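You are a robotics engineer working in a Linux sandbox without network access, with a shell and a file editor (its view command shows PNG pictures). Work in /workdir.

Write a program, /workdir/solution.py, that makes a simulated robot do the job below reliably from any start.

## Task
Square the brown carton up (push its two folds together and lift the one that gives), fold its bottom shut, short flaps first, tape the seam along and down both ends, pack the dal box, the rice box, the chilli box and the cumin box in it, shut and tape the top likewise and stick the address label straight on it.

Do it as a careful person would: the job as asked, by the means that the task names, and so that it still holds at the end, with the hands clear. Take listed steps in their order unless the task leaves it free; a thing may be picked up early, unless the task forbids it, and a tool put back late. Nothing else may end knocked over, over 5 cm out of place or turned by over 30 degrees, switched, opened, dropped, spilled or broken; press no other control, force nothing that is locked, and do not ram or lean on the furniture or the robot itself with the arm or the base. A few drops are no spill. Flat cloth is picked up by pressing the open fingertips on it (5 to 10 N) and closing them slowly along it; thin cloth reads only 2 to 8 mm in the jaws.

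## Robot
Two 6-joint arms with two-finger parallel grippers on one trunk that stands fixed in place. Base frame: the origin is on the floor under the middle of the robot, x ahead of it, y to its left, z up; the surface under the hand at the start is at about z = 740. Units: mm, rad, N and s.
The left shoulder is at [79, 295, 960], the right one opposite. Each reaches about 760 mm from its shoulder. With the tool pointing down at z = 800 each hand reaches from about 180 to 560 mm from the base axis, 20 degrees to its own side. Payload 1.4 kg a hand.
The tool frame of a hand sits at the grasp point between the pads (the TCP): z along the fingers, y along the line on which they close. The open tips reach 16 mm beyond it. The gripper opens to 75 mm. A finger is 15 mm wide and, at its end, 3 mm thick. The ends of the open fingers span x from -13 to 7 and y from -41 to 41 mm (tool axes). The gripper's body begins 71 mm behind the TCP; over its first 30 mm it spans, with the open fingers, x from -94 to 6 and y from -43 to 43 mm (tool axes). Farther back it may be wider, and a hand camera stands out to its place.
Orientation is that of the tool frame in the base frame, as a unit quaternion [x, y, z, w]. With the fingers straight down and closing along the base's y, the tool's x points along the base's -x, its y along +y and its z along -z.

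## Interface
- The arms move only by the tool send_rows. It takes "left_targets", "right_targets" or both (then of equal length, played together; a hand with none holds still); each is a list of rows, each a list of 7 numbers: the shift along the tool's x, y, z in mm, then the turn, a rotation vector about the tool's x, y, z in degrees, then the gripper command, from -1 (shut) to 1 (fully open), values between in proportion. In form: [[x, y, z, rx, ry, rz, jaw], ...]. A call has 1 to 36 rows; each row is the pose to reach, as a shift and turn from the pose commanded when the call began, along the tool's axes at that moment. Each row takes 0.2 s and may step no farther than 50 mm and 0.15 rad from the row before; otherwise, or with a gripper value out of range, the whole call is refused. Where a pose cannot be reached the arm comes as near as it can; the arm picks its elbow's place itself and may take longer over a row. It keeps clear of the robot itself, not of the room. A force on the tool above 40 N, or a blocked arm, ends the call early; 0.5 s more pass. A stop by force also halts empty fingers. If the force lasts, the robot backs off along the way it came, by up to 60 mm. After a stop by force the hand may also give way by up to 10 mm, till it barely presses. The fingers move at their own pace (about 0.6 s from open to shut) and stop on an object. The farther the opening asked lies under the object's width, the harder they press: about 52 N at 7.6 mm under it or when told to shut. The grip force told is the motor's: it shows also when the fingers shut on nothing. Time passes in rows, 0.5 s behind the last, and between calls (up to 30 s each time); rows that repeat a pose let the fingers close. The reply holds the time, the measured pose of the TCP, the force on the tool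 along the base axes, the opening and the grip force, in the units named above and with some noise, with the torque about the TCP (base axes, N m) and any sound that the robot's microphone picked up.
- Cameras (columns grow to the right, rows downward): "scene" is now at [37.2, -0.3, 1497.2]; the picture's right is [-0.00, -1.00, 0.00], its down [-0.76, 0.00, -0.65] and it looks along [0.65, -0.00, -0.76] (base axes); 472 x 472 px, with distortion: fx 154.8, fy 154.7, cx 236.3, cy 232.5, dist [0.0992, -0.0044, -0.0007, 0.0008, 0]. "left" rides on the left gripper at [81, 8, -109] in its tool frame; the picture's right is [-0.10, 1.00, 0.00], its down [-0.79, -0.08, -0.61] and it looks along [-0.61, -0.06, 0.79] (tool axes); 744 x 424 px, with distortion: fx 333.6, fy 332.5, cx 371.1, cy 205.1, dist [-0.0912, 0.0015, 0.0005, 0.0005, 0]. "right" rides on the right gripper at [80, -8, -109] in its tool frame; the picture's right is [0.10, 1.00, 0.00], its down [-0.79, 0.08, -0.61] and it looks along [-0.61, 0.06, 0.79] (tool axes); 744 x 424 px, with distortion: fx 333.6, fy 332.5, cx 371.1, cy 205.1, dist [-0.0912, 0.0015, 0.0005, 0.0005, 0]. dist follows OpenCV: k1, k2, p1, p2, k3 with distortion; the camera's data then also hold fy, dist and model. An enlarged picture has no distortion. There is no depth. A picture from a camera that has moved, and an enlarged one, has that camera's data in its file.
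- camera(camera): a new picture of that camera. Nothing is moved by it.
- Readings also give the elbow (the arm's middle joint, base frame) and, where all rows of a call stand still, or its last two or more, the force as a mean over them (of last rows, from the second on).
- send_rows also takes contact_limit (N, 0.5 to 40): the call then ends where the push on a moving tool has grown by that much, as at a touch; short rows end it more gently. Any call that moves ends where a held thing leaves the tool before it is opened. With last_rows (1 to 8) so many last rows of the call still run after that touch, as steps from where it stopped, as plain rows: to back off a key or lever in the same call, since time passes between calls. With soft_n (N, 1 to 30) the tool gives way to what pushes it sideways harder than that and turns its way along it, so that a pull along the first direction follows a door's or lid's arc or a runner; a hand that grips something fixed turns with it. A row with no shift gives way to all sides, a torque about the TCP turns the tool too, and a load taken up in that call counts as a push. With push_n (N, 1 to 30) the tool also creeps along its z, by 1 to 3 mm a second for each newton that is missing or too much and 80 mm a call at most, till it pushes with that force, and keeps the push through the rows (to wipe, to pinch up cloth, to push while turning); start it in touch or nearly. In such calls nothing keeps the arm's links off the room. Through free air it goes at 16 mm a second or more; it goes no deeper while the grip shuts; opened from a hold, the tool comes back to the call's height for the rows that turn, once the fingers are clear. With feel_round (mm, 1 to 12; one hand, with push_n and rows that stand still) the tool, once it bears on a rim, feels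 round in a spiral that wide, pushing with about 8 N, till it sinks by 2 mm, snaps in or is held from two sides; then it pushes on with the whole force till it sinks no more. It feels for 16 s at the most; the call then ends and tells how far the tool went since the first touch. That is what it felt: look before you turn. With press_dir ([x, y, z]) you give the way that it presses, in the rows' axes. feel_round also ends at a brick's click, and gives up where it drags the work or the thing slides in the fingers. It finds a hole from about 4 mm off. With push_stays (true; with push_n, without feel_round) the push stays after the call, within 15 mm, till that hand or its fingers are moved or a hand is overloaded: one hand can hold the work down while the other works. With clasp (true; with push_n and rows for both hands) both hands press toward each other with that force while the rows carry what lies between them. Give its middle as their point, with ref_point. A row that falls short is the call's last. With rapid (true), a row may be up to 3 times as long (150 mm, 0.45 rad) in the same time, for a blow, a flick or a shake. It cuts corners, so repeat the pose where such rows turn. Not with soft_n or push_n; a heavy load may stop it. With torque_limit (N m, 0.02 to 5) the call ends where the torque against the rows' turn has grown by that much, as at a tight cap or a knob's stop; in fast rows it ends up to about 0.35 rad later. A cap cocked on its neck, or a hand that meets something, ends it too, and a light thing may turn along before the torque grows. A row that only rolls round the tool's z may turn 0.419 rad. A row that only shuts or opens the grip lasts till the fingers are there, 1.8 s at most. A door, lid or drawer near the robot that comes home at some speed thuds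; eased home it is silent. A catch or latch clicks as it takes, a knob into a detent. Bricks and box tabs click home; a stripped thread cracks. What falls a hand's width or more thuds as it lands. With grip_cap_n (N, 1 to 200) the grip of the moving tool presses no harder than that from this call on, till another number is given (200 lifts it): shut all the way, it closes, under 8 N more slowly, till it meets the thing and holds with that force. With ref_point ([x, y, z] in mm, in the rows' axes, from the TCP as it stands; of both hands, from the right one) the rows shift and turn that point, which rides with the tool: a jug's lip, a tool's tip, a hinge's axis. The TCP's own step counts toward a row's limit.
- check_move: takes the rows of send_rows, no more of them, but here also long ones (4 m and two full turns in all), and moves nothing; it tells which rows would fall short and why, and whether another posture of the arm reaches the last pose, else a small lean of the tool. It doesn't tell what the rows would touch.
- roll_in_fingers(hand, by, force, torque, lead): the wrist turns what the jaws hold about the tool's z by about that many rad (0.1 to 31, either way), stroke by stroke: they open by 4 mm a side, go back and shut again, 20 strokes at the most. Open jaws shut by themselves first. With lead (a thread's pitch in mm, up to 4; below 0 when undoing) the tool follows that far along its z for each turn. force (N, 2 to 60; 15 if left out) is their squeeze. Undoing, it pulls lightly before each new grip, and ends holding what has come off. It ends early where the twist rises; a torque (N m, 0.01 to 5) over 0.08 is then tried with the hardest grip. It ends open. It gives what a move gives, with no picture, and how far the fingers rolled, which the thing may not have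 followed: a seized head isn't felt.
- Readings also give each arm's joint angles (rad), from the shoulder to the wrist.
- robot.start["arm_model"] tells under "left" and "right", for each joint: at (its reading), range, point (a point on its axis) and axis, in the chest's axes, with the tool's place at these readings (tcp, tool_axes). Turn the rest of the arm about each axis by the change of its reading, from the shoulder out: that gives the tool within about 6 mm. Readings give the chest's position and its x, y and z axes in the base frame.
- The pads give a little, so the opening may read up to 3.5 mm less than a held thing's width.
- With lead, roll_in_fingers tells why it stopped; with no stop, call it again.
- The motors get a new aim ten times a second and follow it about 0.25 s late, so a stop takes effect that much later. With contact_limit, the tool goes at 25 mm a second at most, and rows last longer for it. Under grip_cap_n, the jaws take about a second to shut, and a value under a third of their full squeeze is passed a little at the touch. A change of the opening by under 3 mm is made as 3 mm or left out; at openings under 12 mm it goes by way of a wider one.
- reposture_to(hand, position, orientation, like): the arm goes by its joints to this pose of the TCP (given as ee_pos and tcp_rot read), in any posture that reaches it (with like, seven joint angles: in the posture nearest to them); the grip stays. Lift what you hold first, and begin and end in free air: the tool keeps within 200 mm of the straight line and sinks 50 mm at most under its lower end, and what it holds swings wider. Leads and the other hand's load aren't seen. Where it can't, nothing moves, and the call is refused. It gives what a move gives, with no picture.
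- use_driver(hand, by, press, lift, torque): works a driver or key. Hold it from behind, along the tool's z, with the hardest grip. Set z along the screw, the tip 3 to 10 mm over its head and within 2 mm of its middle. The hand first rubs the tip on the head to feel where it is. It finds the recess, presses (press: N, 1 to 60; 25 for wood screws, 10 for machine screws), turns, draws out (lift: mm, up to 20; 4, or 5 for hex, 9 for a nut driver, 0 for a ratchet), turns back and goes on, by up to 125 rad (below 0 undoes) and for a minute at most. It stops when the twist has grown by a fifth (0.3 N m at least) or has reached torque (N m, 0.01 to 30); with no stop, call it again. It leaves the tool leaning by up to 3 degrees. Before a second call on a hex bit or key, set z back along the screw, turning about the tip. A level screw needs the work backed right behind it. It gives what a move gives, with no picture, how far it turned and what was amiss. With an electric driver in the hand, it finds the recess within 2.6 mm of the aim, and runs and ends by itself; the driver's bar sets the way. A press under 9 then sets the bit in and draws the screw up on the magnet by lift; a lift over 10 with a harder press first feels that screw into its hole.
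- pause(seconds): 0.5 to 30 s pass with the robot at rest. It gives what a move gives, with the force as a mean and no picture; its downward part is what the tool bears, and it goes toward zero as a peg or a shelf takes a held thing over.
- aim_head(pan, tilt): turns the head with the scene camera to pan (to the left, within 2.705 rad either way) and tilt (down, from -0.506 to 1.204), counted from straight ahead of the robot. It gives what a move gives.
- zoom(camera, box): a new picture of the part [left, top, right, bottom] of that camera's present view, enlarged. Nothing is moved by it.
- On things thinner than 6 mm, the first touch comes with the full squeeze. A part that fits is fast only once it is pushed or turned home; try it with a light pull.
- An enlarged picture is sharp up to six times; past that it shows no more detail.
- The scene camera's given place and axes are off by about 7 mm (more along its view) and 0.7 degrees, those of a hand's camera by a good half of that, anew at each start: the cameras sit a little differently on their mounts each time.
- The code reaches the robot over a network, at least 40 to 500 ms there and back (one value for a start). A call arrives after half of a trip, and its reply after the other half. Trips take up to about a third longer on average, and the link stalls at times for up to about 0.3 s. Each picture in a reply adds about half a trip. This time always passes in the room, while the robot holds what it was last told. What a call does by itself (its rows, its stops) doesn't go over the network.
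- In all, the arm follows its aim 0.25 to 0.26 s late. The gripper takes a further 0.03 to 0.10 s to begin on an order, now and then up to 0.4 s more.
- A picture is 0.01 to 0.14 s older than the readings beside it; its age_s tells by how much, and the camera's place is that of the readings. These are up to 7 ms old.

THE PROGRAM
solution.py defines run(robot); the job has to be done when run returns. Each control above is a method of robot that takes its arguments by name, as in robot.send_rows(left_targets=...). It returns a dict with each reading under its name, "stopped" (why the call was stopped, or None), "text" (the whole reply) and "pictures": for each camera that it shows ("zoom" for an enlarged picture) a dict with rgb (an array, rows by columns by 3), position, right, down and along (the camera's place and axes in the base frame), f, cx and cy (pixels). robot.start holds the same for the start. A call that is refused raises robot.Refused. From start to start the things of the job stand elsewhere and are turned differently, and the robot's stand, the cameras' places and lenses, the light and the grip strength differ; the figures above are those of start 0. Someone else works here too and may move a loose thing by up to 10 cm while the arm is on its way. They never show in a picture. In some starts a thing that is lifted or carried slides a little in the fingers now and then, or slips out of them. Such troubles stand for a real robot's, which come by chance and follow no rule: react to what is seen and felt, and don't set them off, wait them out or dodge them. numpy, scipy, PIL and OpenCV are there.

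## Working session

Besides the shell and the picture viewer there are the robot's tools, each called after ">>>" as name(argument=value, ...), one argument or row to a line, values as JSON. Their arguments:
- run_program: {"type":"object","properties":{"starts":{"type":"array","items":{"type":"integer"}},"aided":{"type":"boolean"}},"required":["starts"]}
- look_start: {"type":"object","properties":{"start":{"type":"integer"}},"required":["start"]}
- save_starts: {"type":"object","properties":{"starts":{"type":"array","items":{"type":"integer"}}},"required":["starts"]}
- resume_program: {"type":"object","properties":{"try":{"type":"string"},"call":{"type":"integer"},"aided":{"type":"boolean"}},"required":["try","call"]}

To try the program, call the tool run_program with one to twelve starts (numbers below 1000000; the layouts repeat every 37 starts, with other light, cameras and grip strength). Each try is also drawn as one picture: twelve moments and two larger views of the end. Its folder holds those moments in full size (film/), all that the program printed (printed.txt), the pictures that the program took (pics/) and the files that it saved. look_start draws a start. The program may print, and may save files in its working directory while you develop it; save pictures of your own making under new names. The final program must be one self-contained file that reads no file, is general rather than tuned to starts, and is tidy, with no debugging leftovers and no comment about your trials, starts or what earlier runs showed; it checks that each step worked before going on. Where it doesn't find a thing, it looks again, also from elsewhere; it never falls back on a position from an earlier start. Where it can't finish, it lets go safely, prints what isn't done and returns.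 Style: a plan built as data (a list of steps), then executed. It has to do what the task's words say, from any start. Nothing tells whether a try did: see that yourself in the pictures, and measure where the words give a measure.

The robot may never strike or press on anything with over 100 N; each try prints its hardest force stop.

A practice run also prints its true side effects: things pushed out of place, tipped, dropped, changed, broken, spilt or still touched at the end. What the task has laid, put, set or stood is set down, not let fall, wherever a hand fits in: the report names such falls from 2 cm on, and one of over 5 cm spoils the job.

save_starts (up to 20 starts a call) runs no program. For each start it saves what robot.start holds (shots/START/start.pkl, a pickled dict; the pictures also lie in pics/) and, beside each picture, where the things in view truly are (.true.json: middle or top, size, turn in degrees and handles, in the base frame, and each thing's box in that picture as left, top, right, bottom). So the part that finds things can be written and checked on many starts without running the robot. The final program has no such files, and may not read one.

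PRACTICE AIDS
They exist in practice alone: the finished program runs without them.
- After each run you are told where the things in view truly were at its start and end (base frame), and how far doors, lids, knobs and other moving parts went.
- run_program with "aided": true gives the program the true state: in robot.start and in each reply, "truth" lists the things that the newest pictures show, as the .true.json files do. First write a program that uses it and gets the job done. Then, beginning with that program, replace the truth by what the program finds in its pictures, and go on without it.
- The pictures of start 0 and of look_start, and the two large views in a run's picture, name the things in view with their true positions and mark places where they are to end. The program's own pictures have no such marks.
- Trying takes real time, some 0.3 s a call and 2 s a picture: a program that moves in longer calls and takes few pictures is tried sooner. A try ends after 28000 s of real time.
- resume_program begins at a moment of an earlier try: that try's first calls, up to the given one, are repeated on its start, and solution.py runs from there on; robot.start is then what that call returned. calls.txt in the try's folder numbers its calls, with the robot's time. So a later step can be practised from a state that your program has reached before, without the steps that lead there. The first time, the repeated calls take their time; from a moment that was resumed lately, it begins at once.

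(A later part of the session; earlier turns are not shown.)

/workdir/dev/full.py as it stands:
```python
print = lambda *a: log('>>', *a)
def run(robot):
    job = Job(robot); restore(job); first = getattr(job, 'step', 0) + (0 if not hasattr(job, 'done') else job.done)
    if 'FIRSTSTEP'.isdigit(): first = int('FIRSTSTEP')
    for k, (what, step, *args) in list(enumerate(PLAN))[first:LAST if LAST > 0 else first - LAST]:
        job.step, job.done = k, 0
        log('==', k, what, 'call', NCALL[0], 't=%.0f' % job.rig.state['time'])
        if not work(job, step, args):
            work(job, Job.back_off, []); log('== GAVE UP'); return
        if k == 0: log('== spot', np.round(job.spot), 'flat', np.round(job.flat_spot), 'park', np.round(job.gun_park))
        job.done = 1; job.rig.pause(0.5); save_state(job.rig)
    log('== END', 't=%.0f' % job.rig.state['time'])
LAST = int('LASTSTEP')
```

```bash
cd /workdir; ls; wc src/*.py; cat dev/b.sh
```

```text
dev
pics
runs
shots
solution.py
src
src_bak1
src_bak2
src_bak3
src_bak4
src_bak5
src_bak6
start0
tools_list.py
v
  164   832  5676 src/a_geom.py
   92   524  4560 src/b_rig.py
  135   778  6894 src/ba_view.py
   57   312  2425 src/bb_table.py
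   68   645  4016 src/bc_models.py
  216  1371 11671 src/c_eyes.py
  232  1810 11211 src/d_poses.py
  850  4965 42326 src/e_job.py
   23    80   732 src/z_run.py
 1837 11317 89511 total
#!/bin/bash
# b.sh [last step] [extra.py]
cd /workdir
cat src/*.py dev/dbg.py dev/real.py dev/full.py $2 | sed "s/'LASTSTEP'/${1:-99}/; s/'FIRSTSTEP'/'${FIRST:-x}'/g" > solution.py
echo "raw_run = run; run = guarded(run)" >> solution.py
python3 -m pyflakes solution.py 2>/dev/null | grep -v redefinition | head
```

```bash
cd /workdir; cat src/e_job.py
```

```text
# ---------------------------------------------------------------- the steps

TAPE_DOWN = {'bottom': 48, 'top': 80}  # at the top, the strip on an end meets the one from the bottom


class Roller:
    """Leads the roller of the held gun to places (s, t, z) of the carton, whatever the soft arm lags or misreads."""

    def __init__(self, rig, c, face):
        self.rig, self.c, self.face = rig, c, face
        self.lag, self.error = np.zeros(3), -ROLLER_SAG * Z

    def at(self, where, push=np.zeros(3)):
        return rolling(self.c, self.face, *(where + self.lag - self.error), push @ [self.c.e, self.c.f, Z])

    def fly(self, *stops):
        self.rig.move(*map(self.at, stops), step=30, hold=1)

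    def roll(self, *where, along=0, across=0, down=0):
        """Goes there, pushing one way. Returns by how much it has missed the place."""
        push = np.array([along, across, -down])
        self.lag = self.lag * (push == 0)
        for attempt in range(3):
            self.rig.move(self.at(where, push), step=7, hold=1)
            p, R = self.rig.pose('right')
            roller = p + R @ ROLLER[self.face]
            miss = np.array([*self.c.local(roller), roller[2]]) + self.error - where
            if np.abs(miss[push == 0]).max() < 4.5 or attempt == 2:
                return miss
            self.lag = self.lag - np.clip(miss, -15, 15) * (push == 0)

    def feel(self, axis, *where, **push):
        """Touches a face of the carton, which shows where the roller truly is along that axis."""
        for attempt in range(5):
            miss = self.roll(*where, **push)[axis]
            self.error[axis] -= np.clip(miss, -30, 30)
            log('   feel', axis, round(miss))
            if abs(miss) < 6:
                break


class Job:
    def __init__(self, robot):
        self.rig = Rig(robot)
        self.eyes = Eyes(self.rig)
        self.boxes = {}
        self.carton = self.joints = self.spot = self.flat_spot = self.bridge = None
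        self.gun = self.gun_home = self.gun_park = self.label = None
        self.heavy_end = 1  # the side of the carton on which the heavy boxes are
        self.loads, self.pressed = {}, False  # how to set down what a hand carries; whether the left one keeps the flaps shut

    def look(self, shape):
        found = self.eyes.carton(self.carton, shape)
        self.carton, self.joints = found.place, found.joints
        return self.carton

    def free_hand(self, hand):
        rig = self.rig
        self.loads.pop(hand, None)
        rig.jaws(hand, 70)
        p, R = rig.pose(hand)
        rig.move({hand: eased(hand, p + max(30, (990 if self.carton.distance(Place(*p)) < 150 else 900) - p[2]) * Z, R)})
        rig.rest(hand)

    def back_off(self):
        """Sets down what the hands carry and takes them out of the way."""
        rig = self.rig
        self.bridge, self.pressed = None, False
        for hand in ('right', 'left'):
            p, R = rig.pose(hand)
            if hand in self.loads and rig.gap(hand) > 10:
                rig.move({hand: eased(hand, p + max(80, 1020 - p[2]) * Z, R)}, step=20)
                self.loads[hand]()
            elif self.carton and np.linalg.norm(p - REST[hand].p) > 30:
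                rig.move({hand: eased(hand, p - 35 * R[:, 2] + 25 * Z, R)}, step=15)
                self.free_hand(hand)

    # -- making room

    def survey(self):
        rig, eyes = self.rig, self.eyes
        rig.move({h: eased(h, rig.pose(h)[0] + 40 * Z, rig.pose(h)[1]) for h in HANDS})
        rig.rest()
        eyes.calibrate()
        self.look('lying')
        self.gun = self.gun_home = eyes.gun(None)
        self.label = eyes.label(None)
        self.boxes = {name: eyes.box(name, None)[0] for name in BOXES}
        self.choose_spots()

    def choose_spots(self):
        """Where the carton is squared up and worked on, and where the gun lies meanwhile."""
        edges, fixed = self.eyes.edges, self.eyes.fixed
        spots = [Place(60 + r * cos(a), r * sin(a), 87 + a) for a in range(-10, 21, 2) for r in range(340, 431, 10)]
        self.spot = spot = min(spots, key=lambda c: (
            5 * edges.lack(c, POINT, 125) + 5 * fixed.lack(c, POINT, 195) + edges.lack(c.moved(440), POINT, 20) / 2
            + 2 * abs(c.yaw - 94) + abs(np.hypot(c.x - 60, c.y) - 390) / 2))
        flats = [spot.moved(25 + s, t, turn) for s in range(-40, 101, 20) for t in range(-40, 41, 10) for turn in (-15, -10, -5, 0)]
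        gun = Room(covered(self.gun, GUN_SHAPE))
        self.flat_spot = flat = min(flats, key=lambda c: (
            5 * edges.lack(c, patch(-300, 130, 0, 0), 90) + 5 * fixed.lack(c, FLAT_SHAPE, 25) + gun.lack(c, PRISING_ZONE, 10) / 2
            + c.distance(spot.moved(25)) / 2 + abs(c.yaw - spot.yaw)))
        work = Room(covered(spot, WORK_ZONE))
        parks = [Place(x, y, bearing([x - 60, y + 300]) + a)
                 for x in range(300, 521, 20) for y in range(-600, -299, 20) for a in (-100, -90, -80, -72, 72, 80, 90, 100)]
        self.gun_park = min(parks, key=lambda g: (
            5 * edges.lack(g, GUN_SHAPE, 5) + 5 * fixed.lack(g, GUN_SHAPE, 25) + work.lack(g, GUN_SHAPE, 0)
            + abs(np.hypot(g.x - 60, g.y + 300) - 360) / 3))

    def clear_boxes(self):
        sweep = [covered(self.carton.toward(self.flat_spot, k), FLAT_SHAPE) for k in (0, 0.5, 1)]
        zone = Room(np.any(sweep + [covered(self.spot, WORK_ZONE), covered(self.flat_spot, PRISING_ZONE)], 0))
        for name in sorted(BOXES, key=lambda n: zone.lack(self.boxes[n], POINT, 500)):
            for attempt in range(4):
                if not zone.lack(self.boxes[name], box_shape(name), 0):
                    break
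                try:
                    self.move_box(name, self.free_place(name, zone))
                    break
                except Slipped:
                    self.lost(name)
                    self.find_box(name)

    def free_place(self, name, zone):
        shape = box_shape(name)
        others = Room(np.any([self.eyes.edges.free < 0] + [covered(p, box_shape(n)) for n, p in self.boxes.items() if n != name], 0))
        places = [Place(x, y, yaw) for x in range(240, 741, 20) for y in range(100, 681, 20) for yaw in (0, 45, 90, 135)]
        cost = lambda p: (9 * self.eyes.fixed.lack(p, shape, 40) + 9 * others.lack(p, shape, 28) + 9 * zone.lack(p, shape, 12)
                          + max(0, abs(np.hypot(p.x - 60, p.y - 300) - 370) - 100) / 2
                          + 4 * max(0, np.hypot(p.x - 60, p.y - 300) - 590) + p.distance(self.boxes[name]) / 20)
        handy = lambda p, grips: min(awkward(p, Box(name, *BOXES[name]), grip) for grip in grips)
        return min(sorted(places, key=cost)[:120], key=lambda p: cost(p) + 3 * handy(p, CARRYING_GRIPS) + min(handy(p, packing_grips(name)), 40))

    # -- the boxes

    def topple(self, hand, start, end):
        """Pushes a thing that has landed on end over, with a fingertip."""
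        self.rig.swing(nudging(hand, start + 130 * Z), nudging(hand, start + 40 * Z))
        self.rig.move(nudging(hand, start), nudging(hand, end), step=9, hold=2)
        self.rig.move(nudging(hand, end + 130 * Z))
        self.rig.rest(hand)

    def lost(self, name):
        self.eyes.fallen.add(name)
        self.free_hand('left')

    def find_box(self, name):
        for attempt in range(3):
            at, box = self.eyes.box(name, self.boxes[name])
            self.boxes[name] = at
            if box.height < box.length:
                return at, box
            way = np.sign(self.eyes.edges.lack(at.moved(-90), POINT, 200) - self.eyes.edges.lack(at.moved(90), POINT, 200) + 0.1)
            self.topple('left', at.at(-65 * way, 0, TABLE + box.height - 12), at.at(35 * way, 0, TABLE + box.height - 12))
        raise Trouble('could not lay the %s box down' % name)

    def take_box(self, name, grips, handicap):
        """Takes the box by the handiest of the grips. Returns the box as it lies and that grip."""
        rig = self.rig
        for attempt in range(5):
            at, box = self.find_box(name)
            grip = min(grips, key=lambda g: awkward(at, box, g) + handicap(box, g))
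            rig.swing(on_box(at, box, grip, 130, 75), on_box(at, box, grip, 15, back=45), hold=3)
            seen, near = self.eyes.box_below(name, at)
            if seen and seen.distance(at) < 35 and abs(seen.yaw - at.yaw) < 20 and near.height < near.length:
                self.boxes[name] = seen
                rig.move(on_box(seen, near, grip, back=45), on_box(seen, near, grip), step=15, hold=2)
                rig.jaws('left', 0, hold=5, grip_cap_n=SQUEEZE[name])
                if BOXES[name][1] - 8 < rig.gap('left') < 70:
                    self.loads['left'] = lambda: self.set_box(near, grip, seen)
                    return near, grip
                rig.jaws('left', 75)
                rig.move(on_box(seen, near, grip, back=45))
            rig.move(on_box(at, box, grip, 130))
            rig.rest('left')
        raise Trouble('could not take the %s box' % name)

    def set_box(self, box, grip, to):
        rig = self.rig
        rig.swing(on_box(to, box, grip, 100), on_box(to, box, grip, 25))
        rig.move(on_box(to, box, grip), step=10, hold=1)
        rig.jaws('left', 75)
        del self.loads['left']
        rig.move(on_box(to, box, grip, back=45), on_box(to, box, grip, 130))
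        self.boxes[box.name] = to
        rig.rest('left')

    def move_box(self, name, to):
        way = lambda box, grip: min((awkward(p, box, grip), p) for p in (to, to.moved(turn=180)))
        box, grip = self.take_box(name, CARRYING_GRIPS, lambda box, grip: way(box, grip)[0])
        self.rig.move(on_box(self.boxes[name], box, grip, 100), step=25)
        self.set_box(box, grip, way(box, grip)[1])

    def pack(self, name):
        """Brings the box where it can be gripped for its slot, puts it in and sees that it is there."""
        grips, moves = packing_grips(name), 0
        for attempt in range(7):
            c = self.centre('open', FACE['top'] - 35)
            at, box = self.find_box(name)
            try:
                if moves < 2 and min(awkward(at, box, g) for g in grips) > 14:
                    self.move_box(name, self.free_place(name, Room(covered(c, patch(-240, 240, -190, 190)))))
                    moves += 1
                    continue
                packed = self.put_in(*self.take_box(name, grips, lambda box, grip: 0))
            except Slipped:
                self.lost(name)
                packed = self.eyes.packed(name, c)
            self.rig.rest('left')
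            if packed:
                del self.boxes[name]
                return
        raise Trouble('the %s box is not in the carton' % name)

    def put_in(self, box, grip):
        """The hand is wider than the box, so it goes down between the flaps before it goes aside to the box's row.

        Tells whether the box went in; if it meets something at every place tried, it is set back on the table."""
        rig, at = self.rig, self.boxes[box.name]
        rig.move(*[on_box(at, box, grip, lift) for lift in (60, 160, 255)], step=25)
        c, width = self.look('open'), rig.gap('left')
        over = lambda *how: over_slot(c, box, *how)
        rig.swing(over(250, 0.3, 0.65), over(200, 0.3, 0.65), hold=1)
        rig.move(over(160, 0.3, 0.65), over(110, 0.6, 0.95), step=15)
        for across, along in ((0.9, 1), (0.55, 0.9), (1.3, 1), (0.9, 1.15)):
            rig.move(over(95, across, along), over(42, across, along), step=12, hold=2)
            grep(self, 'half')
            if rig.pose('left')[0][2] < rig.aim['left'].p[2] + 13:
                break
            rig.move(over(95, across, along), step=15)
        else:
            rig.move(over(160, 0.3, 0.65), over(250, 0.3, 0.65), step=20)
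            rig.swing(on_box(at, box, grip, 255))
            self.set_box(box, grip, at)
            return False
        across = max(across, 1.15)
        rig.move(over(25, across), over(0, across), step=8, hold=2)
        grep(self, 'in')
        rig.jaws('left', min(75, width + 11))
        del self.loads['left']
        rig.move(over(40, across), over(70, across), over(130, 0.5, 0.75), over(200, 0.3, 0.65), step=20)
        return True

    # -- the gun

    def find_gun(self):
        """A gun that has landed on its edge is pushed over, so that its hub comes up. One that has landed far off is drawn in."""
        for attempt in range(6):
            self.gun = gun = self.eyes.gun(self.gun)
            if self.eyes.gun_edge:
                self.topple('right', *(gun.at(110, t * self.eyes.gun_edge, 828) for t in (-62, 35)))
            elif gun.distance(Place(*arm_base('right'))) > 555:
                self.draw_in(gun.at(105, -15 * self.eyes.gun_face, 797))
            else:
                return gun
        raise Trouble('could not lay the tape gun flat and within reach')

    def draw_in(self, hub):
        rig, way = self.rig, 150 * unit(self.gun_park.at(z=hub[2]) - hub)
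        rig.swing(pressing('right', hub + 110 * Z), pressing('right', hub + 25 * Z))
        rig.move(pressing('right', hub), pressing('right', hub, 12), step=8, hold=1)
        rig.move(*[pressing('right', hub + k * way, 12) for k in (0.3, 0.6, 1)], step=12, hold=2)
        rig.move(pressing('right', hub + way), pressing('right', hub + way + 110 * Z), step=20)
        rig.rest('right')

    def take_gun(self, taping):
        rig, eyes = self.rig, self.eyes
        over = lambda lift, *how, **more: on_gun(self.gun, taping, lift + eyes.gun_rise, *how, **more)
        for attempt in range(3):
            rig.swing(over(170, gap=70), over(120), hold=3)
            self.gun = eyes.gun_below(self.gun, 12) or self.gun
            rig.move(over(70), step=25, hold=3)
            seen = eyes.gun_below(self.gun, 4)
            if seen:
                self.gun = seen
                rig.move(over(45), over(0), step=15, hold=2)
                rig.jaws('right', 0, grip_cap_n=200)
                if 15 < rig.gap('right') < 32:
                    self.loads['right'] = lambda: self.lay_gun(self.gun_park, taping)
                    rig.move(over(40, True), step=15)
                    return
                rig.jaws('right', 70)
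            rig.move(over(130))
            rig.rest('right')
            self.find_gun()
        raise Trouble('could not take the tape gun')

    def lay_gun(self, place, taping):
        self.rig.swing(on_gun(place, taping, 100, True), on_gun(place, taping, 30, True))
        self.gun = place
        self.rig.move(on_gun(place, taping, 0, True), on_gun(place, taping), step=10, hold=1)
        self.free_hand('right')

    def bring_gun(self, place):
        """Has the gun lie at the place, by way of its parking place if one grip can't do it."""
        aim, to = place, None
        for attempt in range(6):
            gun = self.find_gun()
            miss = wrap(np.array(gun) - place)
            if gun.distance(place) < 30 and abs(miss[2]) < 9:
                return
< truncated lines 304-546 >
...grep(self, 'between')
            if rig.tip('right')[2] < z + 45:
                break
            rig.move(bridging(c, z, 75, back=65), bridging(c, z, 80, back=110), step=15)
        else:
            raise Trouble('the hand does not get between the long flaps')
        rig.move(bridging(c, z, 20, 2.5), step=8, hold=2)
        grep(self, 'slid')
        self.bridge = c = c.moved(np.clip(BRIDGE_TIP[0] - c.local(rig.tip('right'))[0], 0, 15))
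        rig.move(bridging(c, z, 20, 2.5), bridging(c, z, -5, 8), bridging(c, z, -8, 22), step=8, hold=1, contact_limit=30)
        grep(self, 'bridge')

    def fold_over_bridge(self, z):
        """Folds the near long flap till it keeps the short ones down, and draws the bridge out. Tells whether the flap gave way."""
        rig, c = self.rig, self.look('top')
        near = lambda *how, s=0: on_near_flap(c.moved(40 + s), z, *how)
        push = lambda angle: np.interp(angle, [0, 12], [0, 9])

        def fold(first, last):
            rig.move(*[{**near(a, 70, push(a)), **bridging(self.bridge, z, -8, 22, brace=push(a) / 3)}
                       for a in range(first, last + 1, 5)], step=12, hold=2)
            grep(self, 'near %d' % last)
            return c.local(rig.tip('left'))[1]

        rig.swing(near(0, 125, 0, 50, s=40), near(0, 64, 0, 12))
        if fold(0, 10) + 14 > fold(15, 40):
            rig.move(near(0, 64, 0, 12), near(0, 125, 0, 50, s=40), step=20)
            rig.move(*[bridging(self.bridge, z, lift, 0, back) for lift, back in ((5, 0), (20, 65), (75, 90), (80, 230))], step=15)
            rig.rest()
            return False
        rig.move(*[{**near(40, 70, 6.5), **bridging(self.bridge, z, lift, force, back)} for lift, force, back in
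                   ((-4, 8, 0), (4, 5, 55), (8, 3, 105), (15, 0, 145), (80, 0, 230))], step=12)
        grep(self, 'drawn')
        self.bridge = None
        if self.look('top').distance(c) > 30:
            raise Trouble('the hand has dragged the carton along')
        return True

    def fold_long(self, side):
        """Creases the near long flap, while the right hand backs the carton up, and then shuts both."""
        rig, z = self.rig, FACE[side]
        if side == 'top':
            for attempt in range(3):
                if not self.bridge:
                    self.fold_short(side)
                if self.fold_over_bridge(z):
                    break
                self.bridge = None
            else:
                raise Trouble('the short flaps bar the long one')
        else:
            c = self.look('bottom ajar')
            rig.swing(on_near_flap(c.moved(80), z, 0, 125, off=50), on_near_flap(c, z, 0, 64, off=12))
        c = self.reach_behind(z)
        rig.move(*[{**on_near_flap(c, z, a, *crease(a)), **on_far_flap(c, z, 0, 43, backing(a))}
                   for a in range(40 * (side == 'top'), 96, 5)], step=12, hold=15)
        grep(self, 'long')
        rig.move(*[on_near_flap(c, z, a, lever, off=off) for a, lever, off in ((80, 56, 5), (45, 56, 12), (0, 20, 20))], step=20)
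        self.shut_long(z)

    def reach_behind(self, z):
        """The right fingers go behind the far long flap."""
        far = lambda s, lever, off: on_far_flap(self.carton.moved(s), z, 0, lever, off=off)
        self.rig.swing(far(-160, 85, 25), far(-120, 45, 25))
        self.rig.move(far(-60, 45, 24), far(-10, 45, 22), far(0, 45, 8), step=25, hold=1)
        return self.carton

    def shut_long(self, z):
        """The right hand folds the far long flap, while the left backs the carton up and then holds both flaps down."""
        rig, c = self.rig, self.carton
        rig.move(on_near_flap(c, z, 0, -16, off=15), step=20)
        rig.move(*[{**on_near_flap(c, z, 0, -16, backing(a)), **on_far_flap(c, z, a, *crease(a))} for a in range(0, 96, 5)], step=12, hold=15)
        grep(self, 'far')
        rig.move(on_near_flap(c, z, 0, -10, off=25), on_near_flap(c.moved(60), z, 0, 80, off=50))
        self.press_flaps(z, 1)
        rig.move(on_far_flap(c, z, 90, 56, off=10), on_far_flap(c.moved(-120), z, 80, 56, off=50))
        rig.rest('right')
        grep(self, 'shut', True)

    def press_flaps(self, z, ajar):
        """The left fingers come down on both long flaps and stay there. A near flap that is ajar would push them aside."""
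        rig, c = self.rig, self.carton
        down = ((50, 0, -12, 0), (40, 3, -9, 2.5), (20, 5, 0, 2.5), (0, 8, 4, 1), (0, 14, 0, 0), (0, 22, 0, 0))
        for attempt in range(3):
            rig.swing(holding(c, z + 120, 0, s=110, t=-12 * ajar), holding(c, z + 72, 0, t=-12 * ajar))
            rig.move(*[holding(c, z + lift, force, t=t * ajar, away=away * ajar) for lift, force, t, away in down], step=8, hold=1)
            grep(self, 'held')
            miss = self.carton.local(rig.tip('left'))[1]
            if abs(miss) < 20 and -14 < rig.tip('left')[2] - z < 24:
                self.pressed = True
                return
            rig.move(holding(c, z, 0, t=miss), holding(c, z + 72, 0, t=miss), step=12)
            c = c.moved(t=-miss / 3)
        raise Trouble('the long flaps are not down')

    # -- taping

    def hold_down(self, side, loose=False):
        """Has the carton on its spot with the left hand on its long flaps, which are loose till the first tape is on."""
        rig, z = self.rig, FACE[side]
        c = self.centre(side, z - 35)
        if loose:
            rig.swing(on_near_flap(c.moved(80), z, 0, 125, off=50), on_near_flap(c, z, 0, 20, off=25))
            self.reach_behind(z)
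            self.shut_long(z)
        else:
            self.press_flaps(z, 0)

    def let_go(self, side):
        if self.pressed:
            self.rig.move(holding(self.carton, FACE[side] + 10, 0), holding(self.carton, FACE[side] + 80, 0, s=130), step=20)
            self.rig.rest('left')
        self.pressed = False

    def tape(self, side, up_to):
        """Tapes the right end and the seam from there up to that point, which the left hand holds down till it is seen."""
        self.look(side)
        for attempt in range(5):
            strayed = self.carton.distance(self.spot) > 45 or abs(self.carton.yaw - self.spot.yaw) > 10
            if not self.pressed or strayed or min(self.joints[:2]) < 35:
                self.let_go(side)
                self.hold_down(side, up_to == 0)
            self.park_gun()
            try:
                self.take_gun(True)
                self.roll_tape(side)
                self.lay_gun(self.gun_park, True)
            except Slipped:
                self.free_hand('right')
            bare = self.eyes.bare_seam(self.look(side), side)
            grep(self, 'bare %s' % bare[[0, -1]] if np.any(bare < up_to) else 'taped')
            if not np.any(bare < up_to) and self.eyes.taped_end(self.carton, side) >= TAPE_DOWN[side]:
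                self.let_go(side)
                self.park_gun()
                return
        raise Trouble('the tape did not stick')

    def check_seam(self, side):
        """Looks at the whole seam with the hands away, and tapes again where it is bare."""
        for attempt in range(3):
            bare = self.eyes.bare_seam(self.look(side), side)
            grep(self, 'seam %s' % bare)
            if len(bare) < 2:
                return
            if bare[0] > 0:
                self.turn_round(side)
            self.hold_down(side)
            self.tape(side, 0)
        raise Trouble('the seam is not taped all along')

    def roll_tape(self, side):
        """Feels where the roller is, and rolls it the way that it pays the tape out, which depends on how the gun lay."""
        rig, top = self.rig, FACE[side]
        gun = Roller(rig, self.look(side), self.eyes.gun_face)
        end, far, crest = -END - ROLLER_RADIUS, HALF + ROLLER_SIDE, top + ROLLER_RADIUS
        hold = lambda *force: rig.move(holding(gun.c, top, *force))
        rig.move({**on_gun(self.gun, True, 190, True), **holding(gun.c, top, 22)}, step=30)
        rig.swing(gun.at((-230, 0, top + 70)))
        gun.fly((-45, 0, top + 70), (-45, 0, crest + 15))
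        gun.feel(2, -45, 0, crest, down=2.5)
        grep(self, 'touch')
        gun.fly((-45, 0, top + 45), (-25, far + 30, top + 45), (-25, far + 30, top - 30))
        gun.feel(1, -25, far, top - 30, across=-3)
        grep(self, 'side')
        gun.fly((-25, far + 25, top - 28), (-25, far + 25, top + 50), (-80, 30, top + 50), (end - 35, 0, top + 45))
        gun.fly((end - 30, 0, top - 30))
        hold(22, 2)
        gun.feel(0, end, 0, top - 30, along=4.5)
        grep(self, 'feel')

        def along_wall(first, last):
            """The tape is heard as it comes off the roll; if it isn't, the roller runs beside the seam."""
            for aside in (13, -26, 13):
                rig.heard = ''
                gun.roll(end, 0, first, along=7)
                grep(self, 'wall')
                gun.roll(end, 0, last, along=7)
                grep(self, 'wall')
                if 'rip' in rig.heard:
                    break
                gun.error[1] += aside
                gun.fly((end - 20, 0, last), (end - 20, 0, first))

        def land(s):
            """Sets the roller on the seam, and again farther in if it has gone down past the edge."""
            for attempt in range(3):
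                gun.roll(s, 0, crest + 14)
                if gun.roll(s, 0, crest, down=3.5)[2] > -12:
                    break
                gun.fly((end - 15, 0, top - 10), (end - 15, 0, crest + 25))
                gun.error[0] -= 8
            gun.roll(s, 0, crest, down=7.5)
            grep(self, 'top')

        if gun.face > 0:
            along_wall(top - 58, top - 4)
            gun.roll(end - 3, 0, crest + 16)
            hold(16)
            land(-118)
            gun.roll(14, 0, crest, down=7.5)
            grep(self, 'mid')
            gun.fly((10, 0, top + 25), (0, 0, top + 110))
        else:
            gun.fly((end - 20, 0, top - 30), (end - 20, 0, top + 45), (14, 0, top + 45))
            land(14)
            gun.roll(-118, 0, crest, down=7.5)
            grep(self, 'mid')
            gun.fly((-118, 0, top + 30), (end - 40, 0, top + 30))
            gun.roll(end - 30, 0, top - 12)
            along_wall(top - 8, top - 60)
            gun.fly((end - 15, 0, top - 55), (end - 90, 0, top - 20))
        gun.fly((-230, 0, top + 70))

    # -- the label

    def take_label(self, to):
        """Feels how high the label lies, takes it by its end, short of the feeder's bar, and brings it over its place.

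        Returns where the hand has to think that place is."""
        rig, top, aim = self.rig, FACE['top'], to
        self.label = label = self.eyes.label(self.label)
        rig.swing(on_label(label, -110, 890, 0), on_label(label, -10, 860))
        rig.move(on_label(label, -10, LABEL_TOP + 5), on_label(label, -10, LABEL_TOP + 5, force=4), step=6, hold=2)
        grep(self, 'dispenser')
        z = np.clip(rig.tip('right')[2] - 7, LABEL_TOP - 20, LABEL_TOP + 25)
        rig.move(on_label(label, -10, z + 35), on_label(label, -90, z + 35), on_label(label, -90, z + 5, 44), step=20, hold=1)
        for s in (-38, -45, -52):
            rig.move(on_label(label, s, z), step=12, hold=2)
            rig.jaws('right', 0)
            grep(self, 'pinched')
            if rig.gap('right') < 2.5:
                break
            rig.jaws('right', 44)
        else:
            raise Trouble('the fingers keep catching the label feeder')
        rig.move(on_label(label, s - 15, z + 18), on_label(label, s - 35, z + 78), step=8)
        rig.move(on_label(label, -80, top + 110))
        rig.swing(on_label(aim, -27, top + 105, dip=32))
        for attempt in range(4):
            rig.move(on_label(aim, -27, top + 105, dip=32), on_label(aim, -27, top + 40, dip=32), step=10, hold=2)
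            seen = self.eyes.held_label(to)
            grep(self, 'label %s' % (seen and np.r_[to.local(seen.at()), seen.yaw - to.yaw].round(1)))
            if seen is None:
                return None
            aside, turn = to.local(seen.at())[1], seen.yaw - to.yaw
            if abs(aside) < 5 and abs(turn) < 2 or attempt == 3:
                return aim
            rig.move(on_label(aim, -27, top + 105, dip=32), step=15)
            aim = aim.moved(0, -np.clip(aside, -25, 25), -np.clip(turn, -12, 12))

    def stick_label(self):
        """Lays the label on the near flap, pins it with a fingertip while the fingers come off it, and presses it all over."""
        rig, top = self.rig, FACE['top']
        to = self.centre('top', top - 35).moved(t=-42)
        for attempt in range(3):
            try:
                aim = self.take_label(to)
                if aim:
                    break
            except Slipped:
                pass
            self.free_hand('right')
        else:
            raise Trouble('could not take the label')
        rig.move(on_label(aim, -27, top + 4, dip=32), step=8, hold=2)
        rig.swing(pressing('left', to.at(60, 0, top + 70)), pressing('left', to.at(25, 0, top + 15)))
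        rig.move(pressing('left', to.at(25, 0, top), 5), step=8, hold=2)
        rig.jaws('right', 12)
        rig.move(on_label(aim, -70, top + 10, dip=32), step=8)
        rig.move(on_label(aim, -130, top + 90, dip=32))
        rig.rest('right')
        for s in (40, 14, -14, -40):
            rig.move(*[pressing('left', to.at(s, t, top + z), force) for t in (-22, 22) for z, force in ((12, 0), (0, 6), (0, 6), (12, 0))], step=20)
        rig.move(pressing('left', to.at(60, 0, top + 70)))
        rig.rest('left')
        c = self.look('top')
        stuck = self.eyes.stuck_label(c)
        grep(self, 'stuck %s %s' % (stuck and c.local(stuck.at()).round(), stuck and round(stuck.yaw - c.yaw, 1)))
        if not stuck or abs(stuck.yaw - c.yaw) > 6:
            raise Trouble('the label does not lie straight on the top')


# ---------------------------------------------------------------- the plan

def shut(side):
    return [('fold the short flaps of the ' + side, Job.fold_short, side),
            ('fold the long flaps of the ' + side, Job.fold_long, side),
            ('tape one end and half the seam of the ' + side, Job.tape, side, 0),
            ('turn the carton round', Job.turn_round, side),
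            ('hold the flaps of the %s down' % side, Job.hold_down, side),
            ('tape the other end and half of the ' + side, Job.tape, side, 20),
            ('see that the seam of the %s is taped all along' % side, Job.check_seam, side)]


PLAN = [('find the things', Job.survey),
        ('make room', Job.clear_boxes),
        ('square the carton up', Job.square_up),
        ('lay the tape gun ready', Job.park_gun),
        ('stand the carton bottom up', Job.stand_up),
        *shut('bottom'),
        ('turn the carton over', Job.flip),
        *[('pack the %s box' % name, Job.pack, name) for name in BOXES],
        *shut('top'),
        ('stick the label on', Job.stick_label),
        ('put the tape gun back', Job.return_gun)]
```

```bash
cd /workdir; sed -n 300,548p src/e_job.py
```

```text
            gun = self.find_gun()
            miss = wrap(np.array(gun) - place)
            if gun.distance(place) < 30 and abs(miss[2]) < 9:
                return
            if to == aim and gun.distance(place) < 60 and abs(miss[2]) < 20:
                aim = Place(*(aim - miss))
            taping, to = max(((taping, to) for to in (aim, self.gun_park) for taping in (False, True)),
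                             key=lambda way: min(margin(on_gun(gun, way[0])), margin(on_gun(way[1], way[0])), 2))
            try:
                self.take_gun(taping)
                self.rig.move(on_gun(self.gun, taping, 100, True), step=25)
                self.lay_gun(to, taping)
            except Slipped:
                self.free_hand('right')
                to = None
        raise Trouble('could not put the tape gun in its place')

    def park_gun(self):
        self.bring_gun(self.gun_park)

    def return_gun(self):
        self.bring_gun(self.gun_home)

    # -- squaring up

    def place_flat(self):
        """Drags the flat carton with a fingertip on each end."""
        rig, to = self.rig, self.flat_spot
        if Room(covered(self.find_gun(), GUN_SHAPE)).lack(to, PRISING_ZONE, 0):
            self.park_gun()
        on = lambda c, z, force=0: {**pressing('left', c.at(60, 0, z), force), **pressing('right', c.at(-230, 0, z), force)}
        for attempt in range(3):
            c = self.look('lying')
            if c.distance(to) < 18 and abs(c.yaw - to.yaw) < 4:
                return
            rig.swing(on(c, 880), on(c, 775))
            rig.move(on(c, 753), on(c, 753, 6), step=8, hold=1)
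            rig.move(*[on(c.toward(to, k), 753, 6) for k in (0.25, 0.5, 0.75, 1)], step=12, hold=2)
            rig.move(on(to, 765), on(to, 880), step=25)
            self.carton = to
            rig.rest()

    def prise(self, higher, hardest):
        """Pushes the folds together and lifts the right one. Tells whether it gave."""
        rig, c = self.rig, self.carton
        level = lambda z: prising(c, 0, dict.fromkeys(HANDS, z), out=17)
        span = lambda: np.linalg.norm(rig.tip('left') - rig.tip('right'))
        rig.swing(level(880), level(770))
        rig.move(level(736), step=12, hold=2)
        floor = {h: rig.tip(h)[2] for h in HANDS}
        floor['right'] += higher
        at = lambda angle: prising(c, angle, floor, np.interp(angle, [9, 15, 32, 42, 60, 90], [hardest, hardest - 3, 13, 6, 2, 1]))
        rig.move(prising(c, 2, floor, 0, 15), prising(c, 2, floor, 3), prising(c, 2, floor, 10), step=6, hold=1)
        flat = span()
        rig.move(*map(at, range(2, 33, 3)), step=12, hold=2)
        grep(self, 'p32 %.0f' % (flat - span()))
        if span() > flat - 9 and self.joints[0] < 12:
            rig.move(*map(at, range(29, 4, -6)), prising(c, 5, floor), prising(c, 5, floor, 0, 30), level(880), step=15)
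            return False
        rig.move(*map(at, range(35, 102, 3)), hold=1)
        return True

    def overbend(self):
        """Takes the walls well past the upright, so that they spring back to it."""
        rig, c = self.rig, self.carton
        rig.move({'left': touch('left', c.at(170, 0, 770), leaning(c, -50))}, {'left': touch('left', c.at(260, 0, 900), leaning(c, -40))})
        rig.move(*[overbending(c, a, force=np.interp(a, [101, 120], [0, 4])) for a in range(104, 135, 3)], hold=10)
        grep(self, 'bent')
        rig.move(*[overbending(c, a, 190) for a in range(135, 80, -5)], overbending(c, 80, 230))

    def square_up(self):
        for higher, hardest in ((0, 20), (-2, 24), (2, 24), (0, 28), (-4, 24), (4, 24)):
            self.look('lying')
            grep(self, 'raised %.0f' % self.joints[0])
            if self.joints[0] > 68:
                return
            self.place_flat()
            if self.prise(higher, hardest):
                self.overbend()
            self.rig.rest()
        raise Trouble('the folds did not give')

    # -- moving the carton

    def slide(self, z, line, to):
        """Takes the carton between two fingertips and slides it to another place. Standing on its flaps, it is lifted a little."""
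        rig, c = self.rig, self.carton
        packed, lift, turn = len(BOXES) - len(self.boxes), 12 * (z > 860), to.yaw - c.yaw
        force, way = 4 + 1.1 * packed, to.at() - c.at()
        friction = dict(twist=0.6 * packed * np.clip(turn / 8, -1, 1), drag=0.55 * packed * way / max(np.linalg.norm(way), 25))
        on = lambda place, *how, **more: squeezing(place, line + place.yaw - c.yaw, *how, **more)
        tips = lambda: np.array([*(rig.tip('left') + rig.tip('right'))[:2] / 2, bearing(rig.tip('left') - rig.tip('right'))])
        rig.move(on(c, z, 0, 25))
        rig.move(on(c, z), on(c, z, force), step=8, hold=1)
        wanted, aim = tips() + to - np.array(c), to
        rig.move(*[on(c.toward(to, k), z + lift, force, **friction) for k in np.linspace(0, 1, 3 + int(abs(turn) / 7))], step=15, hold=2)
        for attempt in range(3):
            lag = wrap(wanted - tips())
            grep(self, 'lag %s' % lag.round())
            if np.all(np.abs(lag) < [6, 6, 2]):
                break
            aim = Place(*(to + np.clip(aim + lag - to, -25, 25)))
            rig.move(on(aim, z + lift, force, **friction), step=10, hold=2)
        rig.move(on(to, z, force), on(to, z), on(to, z, 0, 25), step=10)
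        self.carton = to
        return line + turn

    def shove(self, z, by):
        """Pushes the carton away, in line with the middle of its load."""
        rig, packed = self.rig, len(BOXES) - len(self.boxes)
        c = self.carton.moved(30 * (packed > 0) * self.heavy_end)
        rig.swing(shoving(c, 970, off=30))
        rig.move(shoving(c, z, off=25), step=25)
        rig.move(shoving(c, z), shoving(c.moved(t=by), z, 1 + 1.2 * packed), step=8, hold=2)
        grep(self, 'shoved')
        rig.move(shoving(c, z, off=15), shoving(c, 970, off=30), step=25)
        self.carton = self.carton.moved(t=by)
        rig.rest('left')

    def centre(self, shape, z):
        """Brings the carton back to its spot if it has strayed. Drawing it nearer takes the firmer hold of the whole hands."""
        c, aim = self.look(shape), self.spot
        for attempt in range(4):
            along, across = self.spot.local(c.at())
            in_line = shape != 'lying' and abs(along) < 50 and abs(c.yaw - self.spot.yaw) < 12
            if in_line and across > 27:
                height, roll = (855, 8) if shape == 'bottom' else (814, 175)
                self.roll_over(10, (height, height + 8, height), roll, roll)
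            elif in_line and across < -22:
                self.shove(850 if shape == 'bottom' else 810, -across)
            elif c.distance(self.spot) > 28 or abs(c.yaw - self.spot.yaw) > 6:
                self.rig.swing(squeezing(c, c.yaw, z + 70, out=70))
                line = self.slide(z, c.yaw, aim)
                self.rig.move(squeezing(aim, line, z + 70, out=70))
                self.rig.rest()
            else:
                break
            c = self.look(shape)
            aim = aim.moved(turn=np.clip(aim.yaw - c.yaw, -12, 12))
        return c

    def turn_round(self, side):
        rig, z = self.rig, FACE[side] - 35
        line = self.look(side).yaw
        rig.swing(squeezing(self.carton, line, z + 60, out=70))
        for yaw, normal in ((135, 0), (225, 90), (180 + self.spot.yaw, 180)):
            c = self.look(side)
            rig.move(*[squeezing(c, a, z, out=30) for a in np.linspace(line, c.yaw - normal, 10)])
            line = self.slide(z, c.yaw - normal, self.spot._replace(yaw=yaw))
        self.carton, self.heavy_end = self.spot, self.heavy_end * (1 if side == 'bottom' else -1)
        rig.move(squeezing(self.carton, line, z + 60, out=70))
        rig.rest()

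    def roll_over(self, force, heights, first, last, loose=False):
        """Takes the carton between both hands, rolls it about its long axis and sets it down on its spot."""
        rig, c, spot = self.rig, self.carton, self.spot
        low, high, end = heights
        hold = lambda *how, **more: clasping(*how, loose=loose, **more)
        rig.swing(hold(c, low + 70, first, out=60))
        rig.move(hold(c, low, first, out=25))
        rig.move(hold(c, low, first), hold(c, low, first, force), step=8, hold=1)
        grep(self, 'clasped')
        if abs(np.linalg.norm(rig.tip('left') - rig.tip('right')) - 2 * END) > 45:
            raise Trouble('the hands have missed the ends of the carton')
        rig.move(hold(spot, high, first, force), step=10, hold=1)
        rig.move(*[hold(spot, high, a, force) for a in range(first, last + 1, 5)], hold=1)
        grep(self, 'rolled')
        rig.move(hold(spot, end - 5, last, force, weight=0), step=8, hold=1)
        grep(self, 'down')
        rig.move(hold(spot, end, last), hold(spot, end, last, out=25), step=8)
        rig.move(hold(spot, end + 90, max(8, last - 25), out=70))
        self.carton = spot
        rig.rest()

    def stand_up(self):
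        self.centre('lying', 829)
        self.roll_over(8, (829, 920, 877), 25, 115, loose=True)
        for attempt in range(3):
            c = self.look('stand')
            grep(self, 'shear %.0f' % self.joints[4])
            if abs(self.joints[4]) < 11 and c.distance(self.spot) < 25 and abs(c.yaw - self.spot.yaw) < 9:
                return
            self.roll_over(8, (877, 890, 877), 115, 115, loose=True)

    def flip(self):
        """Rolls the carton over till its taped seam is out of sight, and straightens a flap that has bent under it."""
        bent = False
        for attempt in range(3):
            if len(self.eyes.bare_seam(self.look('bottom'), 'bottom')) > 70:
                if bent:
                    self.centre('open', FACE['top'] - 35)
                    self.spread_long(FACE['top'], 20)
                return
            self.centre('bottom', 855)
            bent = self.joints[5] > 8
            self.roll_over(10, (855, 908, 814), 8, 188)
        raise Trouble('the carton did not turn over')

    # -- the flaps

    def spread_long(self, z, angle):
        """Bends the long flaps outward; they bar the way of the short ones if they lean in."""
        rig, c = self.rig, self.carton
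        rig.swing(spreading(c, z + 120, -45, 110), spreading(c, z + 80, -45))
        rig.move(spreading(c, z, -45), spreading(c, z, -20), step=15)
        rig.move(*[spreading(c, z, a, force=4) for a in (0, angle / 2, angle)], step=10, hold=10)
        grep(self, 'spread')
        rig.move(spreading(c, z, -10), spreading(c, z + 70, -20), spreading(c, z + 100, -20, 110), step=25)
        rig.rest()

    def fold_short(self, side):
        """At the bottom the flaps are overbent and stay. At the top the boxes are in the way of that, so a hand keeps them down."""
        rig, z = self.rig, FACE[side]
        most, t = (160, 0) if side == 'bottom' else (105, -20)
        on = lambda *how, **more: on_short_flaps(self.carton, *how, t=t, **more)
        fold = lambda first, last: rig.move(*[on(z, a, force=min(a / 5, 4)) for a in range(first, last + 1, 5)], step=15, hold=1)
        off = lambda *hands: rig.move(*[on(z, a, 10, hands=hands) for a in range(most - 10, 39, -10)], on(z + 20, 20, 70, hands=hands), step=20)
        for attempt in range(4):
            self.look('stand') if side == 'bottom' else self.centre('open', z - 40)
            rig.swing(on(z + 30, 0, 70), on(z, 0, 25))
            fold(0, 40)
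            grep(self, 'span %.0f' % np.linalg.norm(rig.tip('left') - rig.tip('right')))
            if np.linalg.norm(rig.tip('left') - rig.tip('right')) < 215:
                break
            rig.move(on(z, 0, 25), on(z + 30, 0, 70), step=20)
            self.spread_long(z, 20 + 8 * attempt)
        else:
            raise Trouble('the short flaps did not fold')
        fold(45, most)
        rig.pause(12)
        grep(self, 'short')
        if side == 'bottom':
            off(*HANDS)
            rig.rest()
        else:
            off('right')
            self.lay_bridge(z)
            off('left')

    def lay_bridge(self, z):
        """The right hand takes its short flap down again and slides on, over the one that the left hand holds."""
        rig = self.rig
        for aside in (0, -15):
            c = self.carton.moved(t=aside)
            rig.swing(bridging(c, z, 80, back=230), bridging(c, z, 80, back=110), bridging(c, z, 75, back=65))
            rig.move(bridging(c, z, 14, 2.5, 65), step=8, hold=1)
            grep(self, 'between')
            if rig.tip('right')[2] < z + 45:
                break
```

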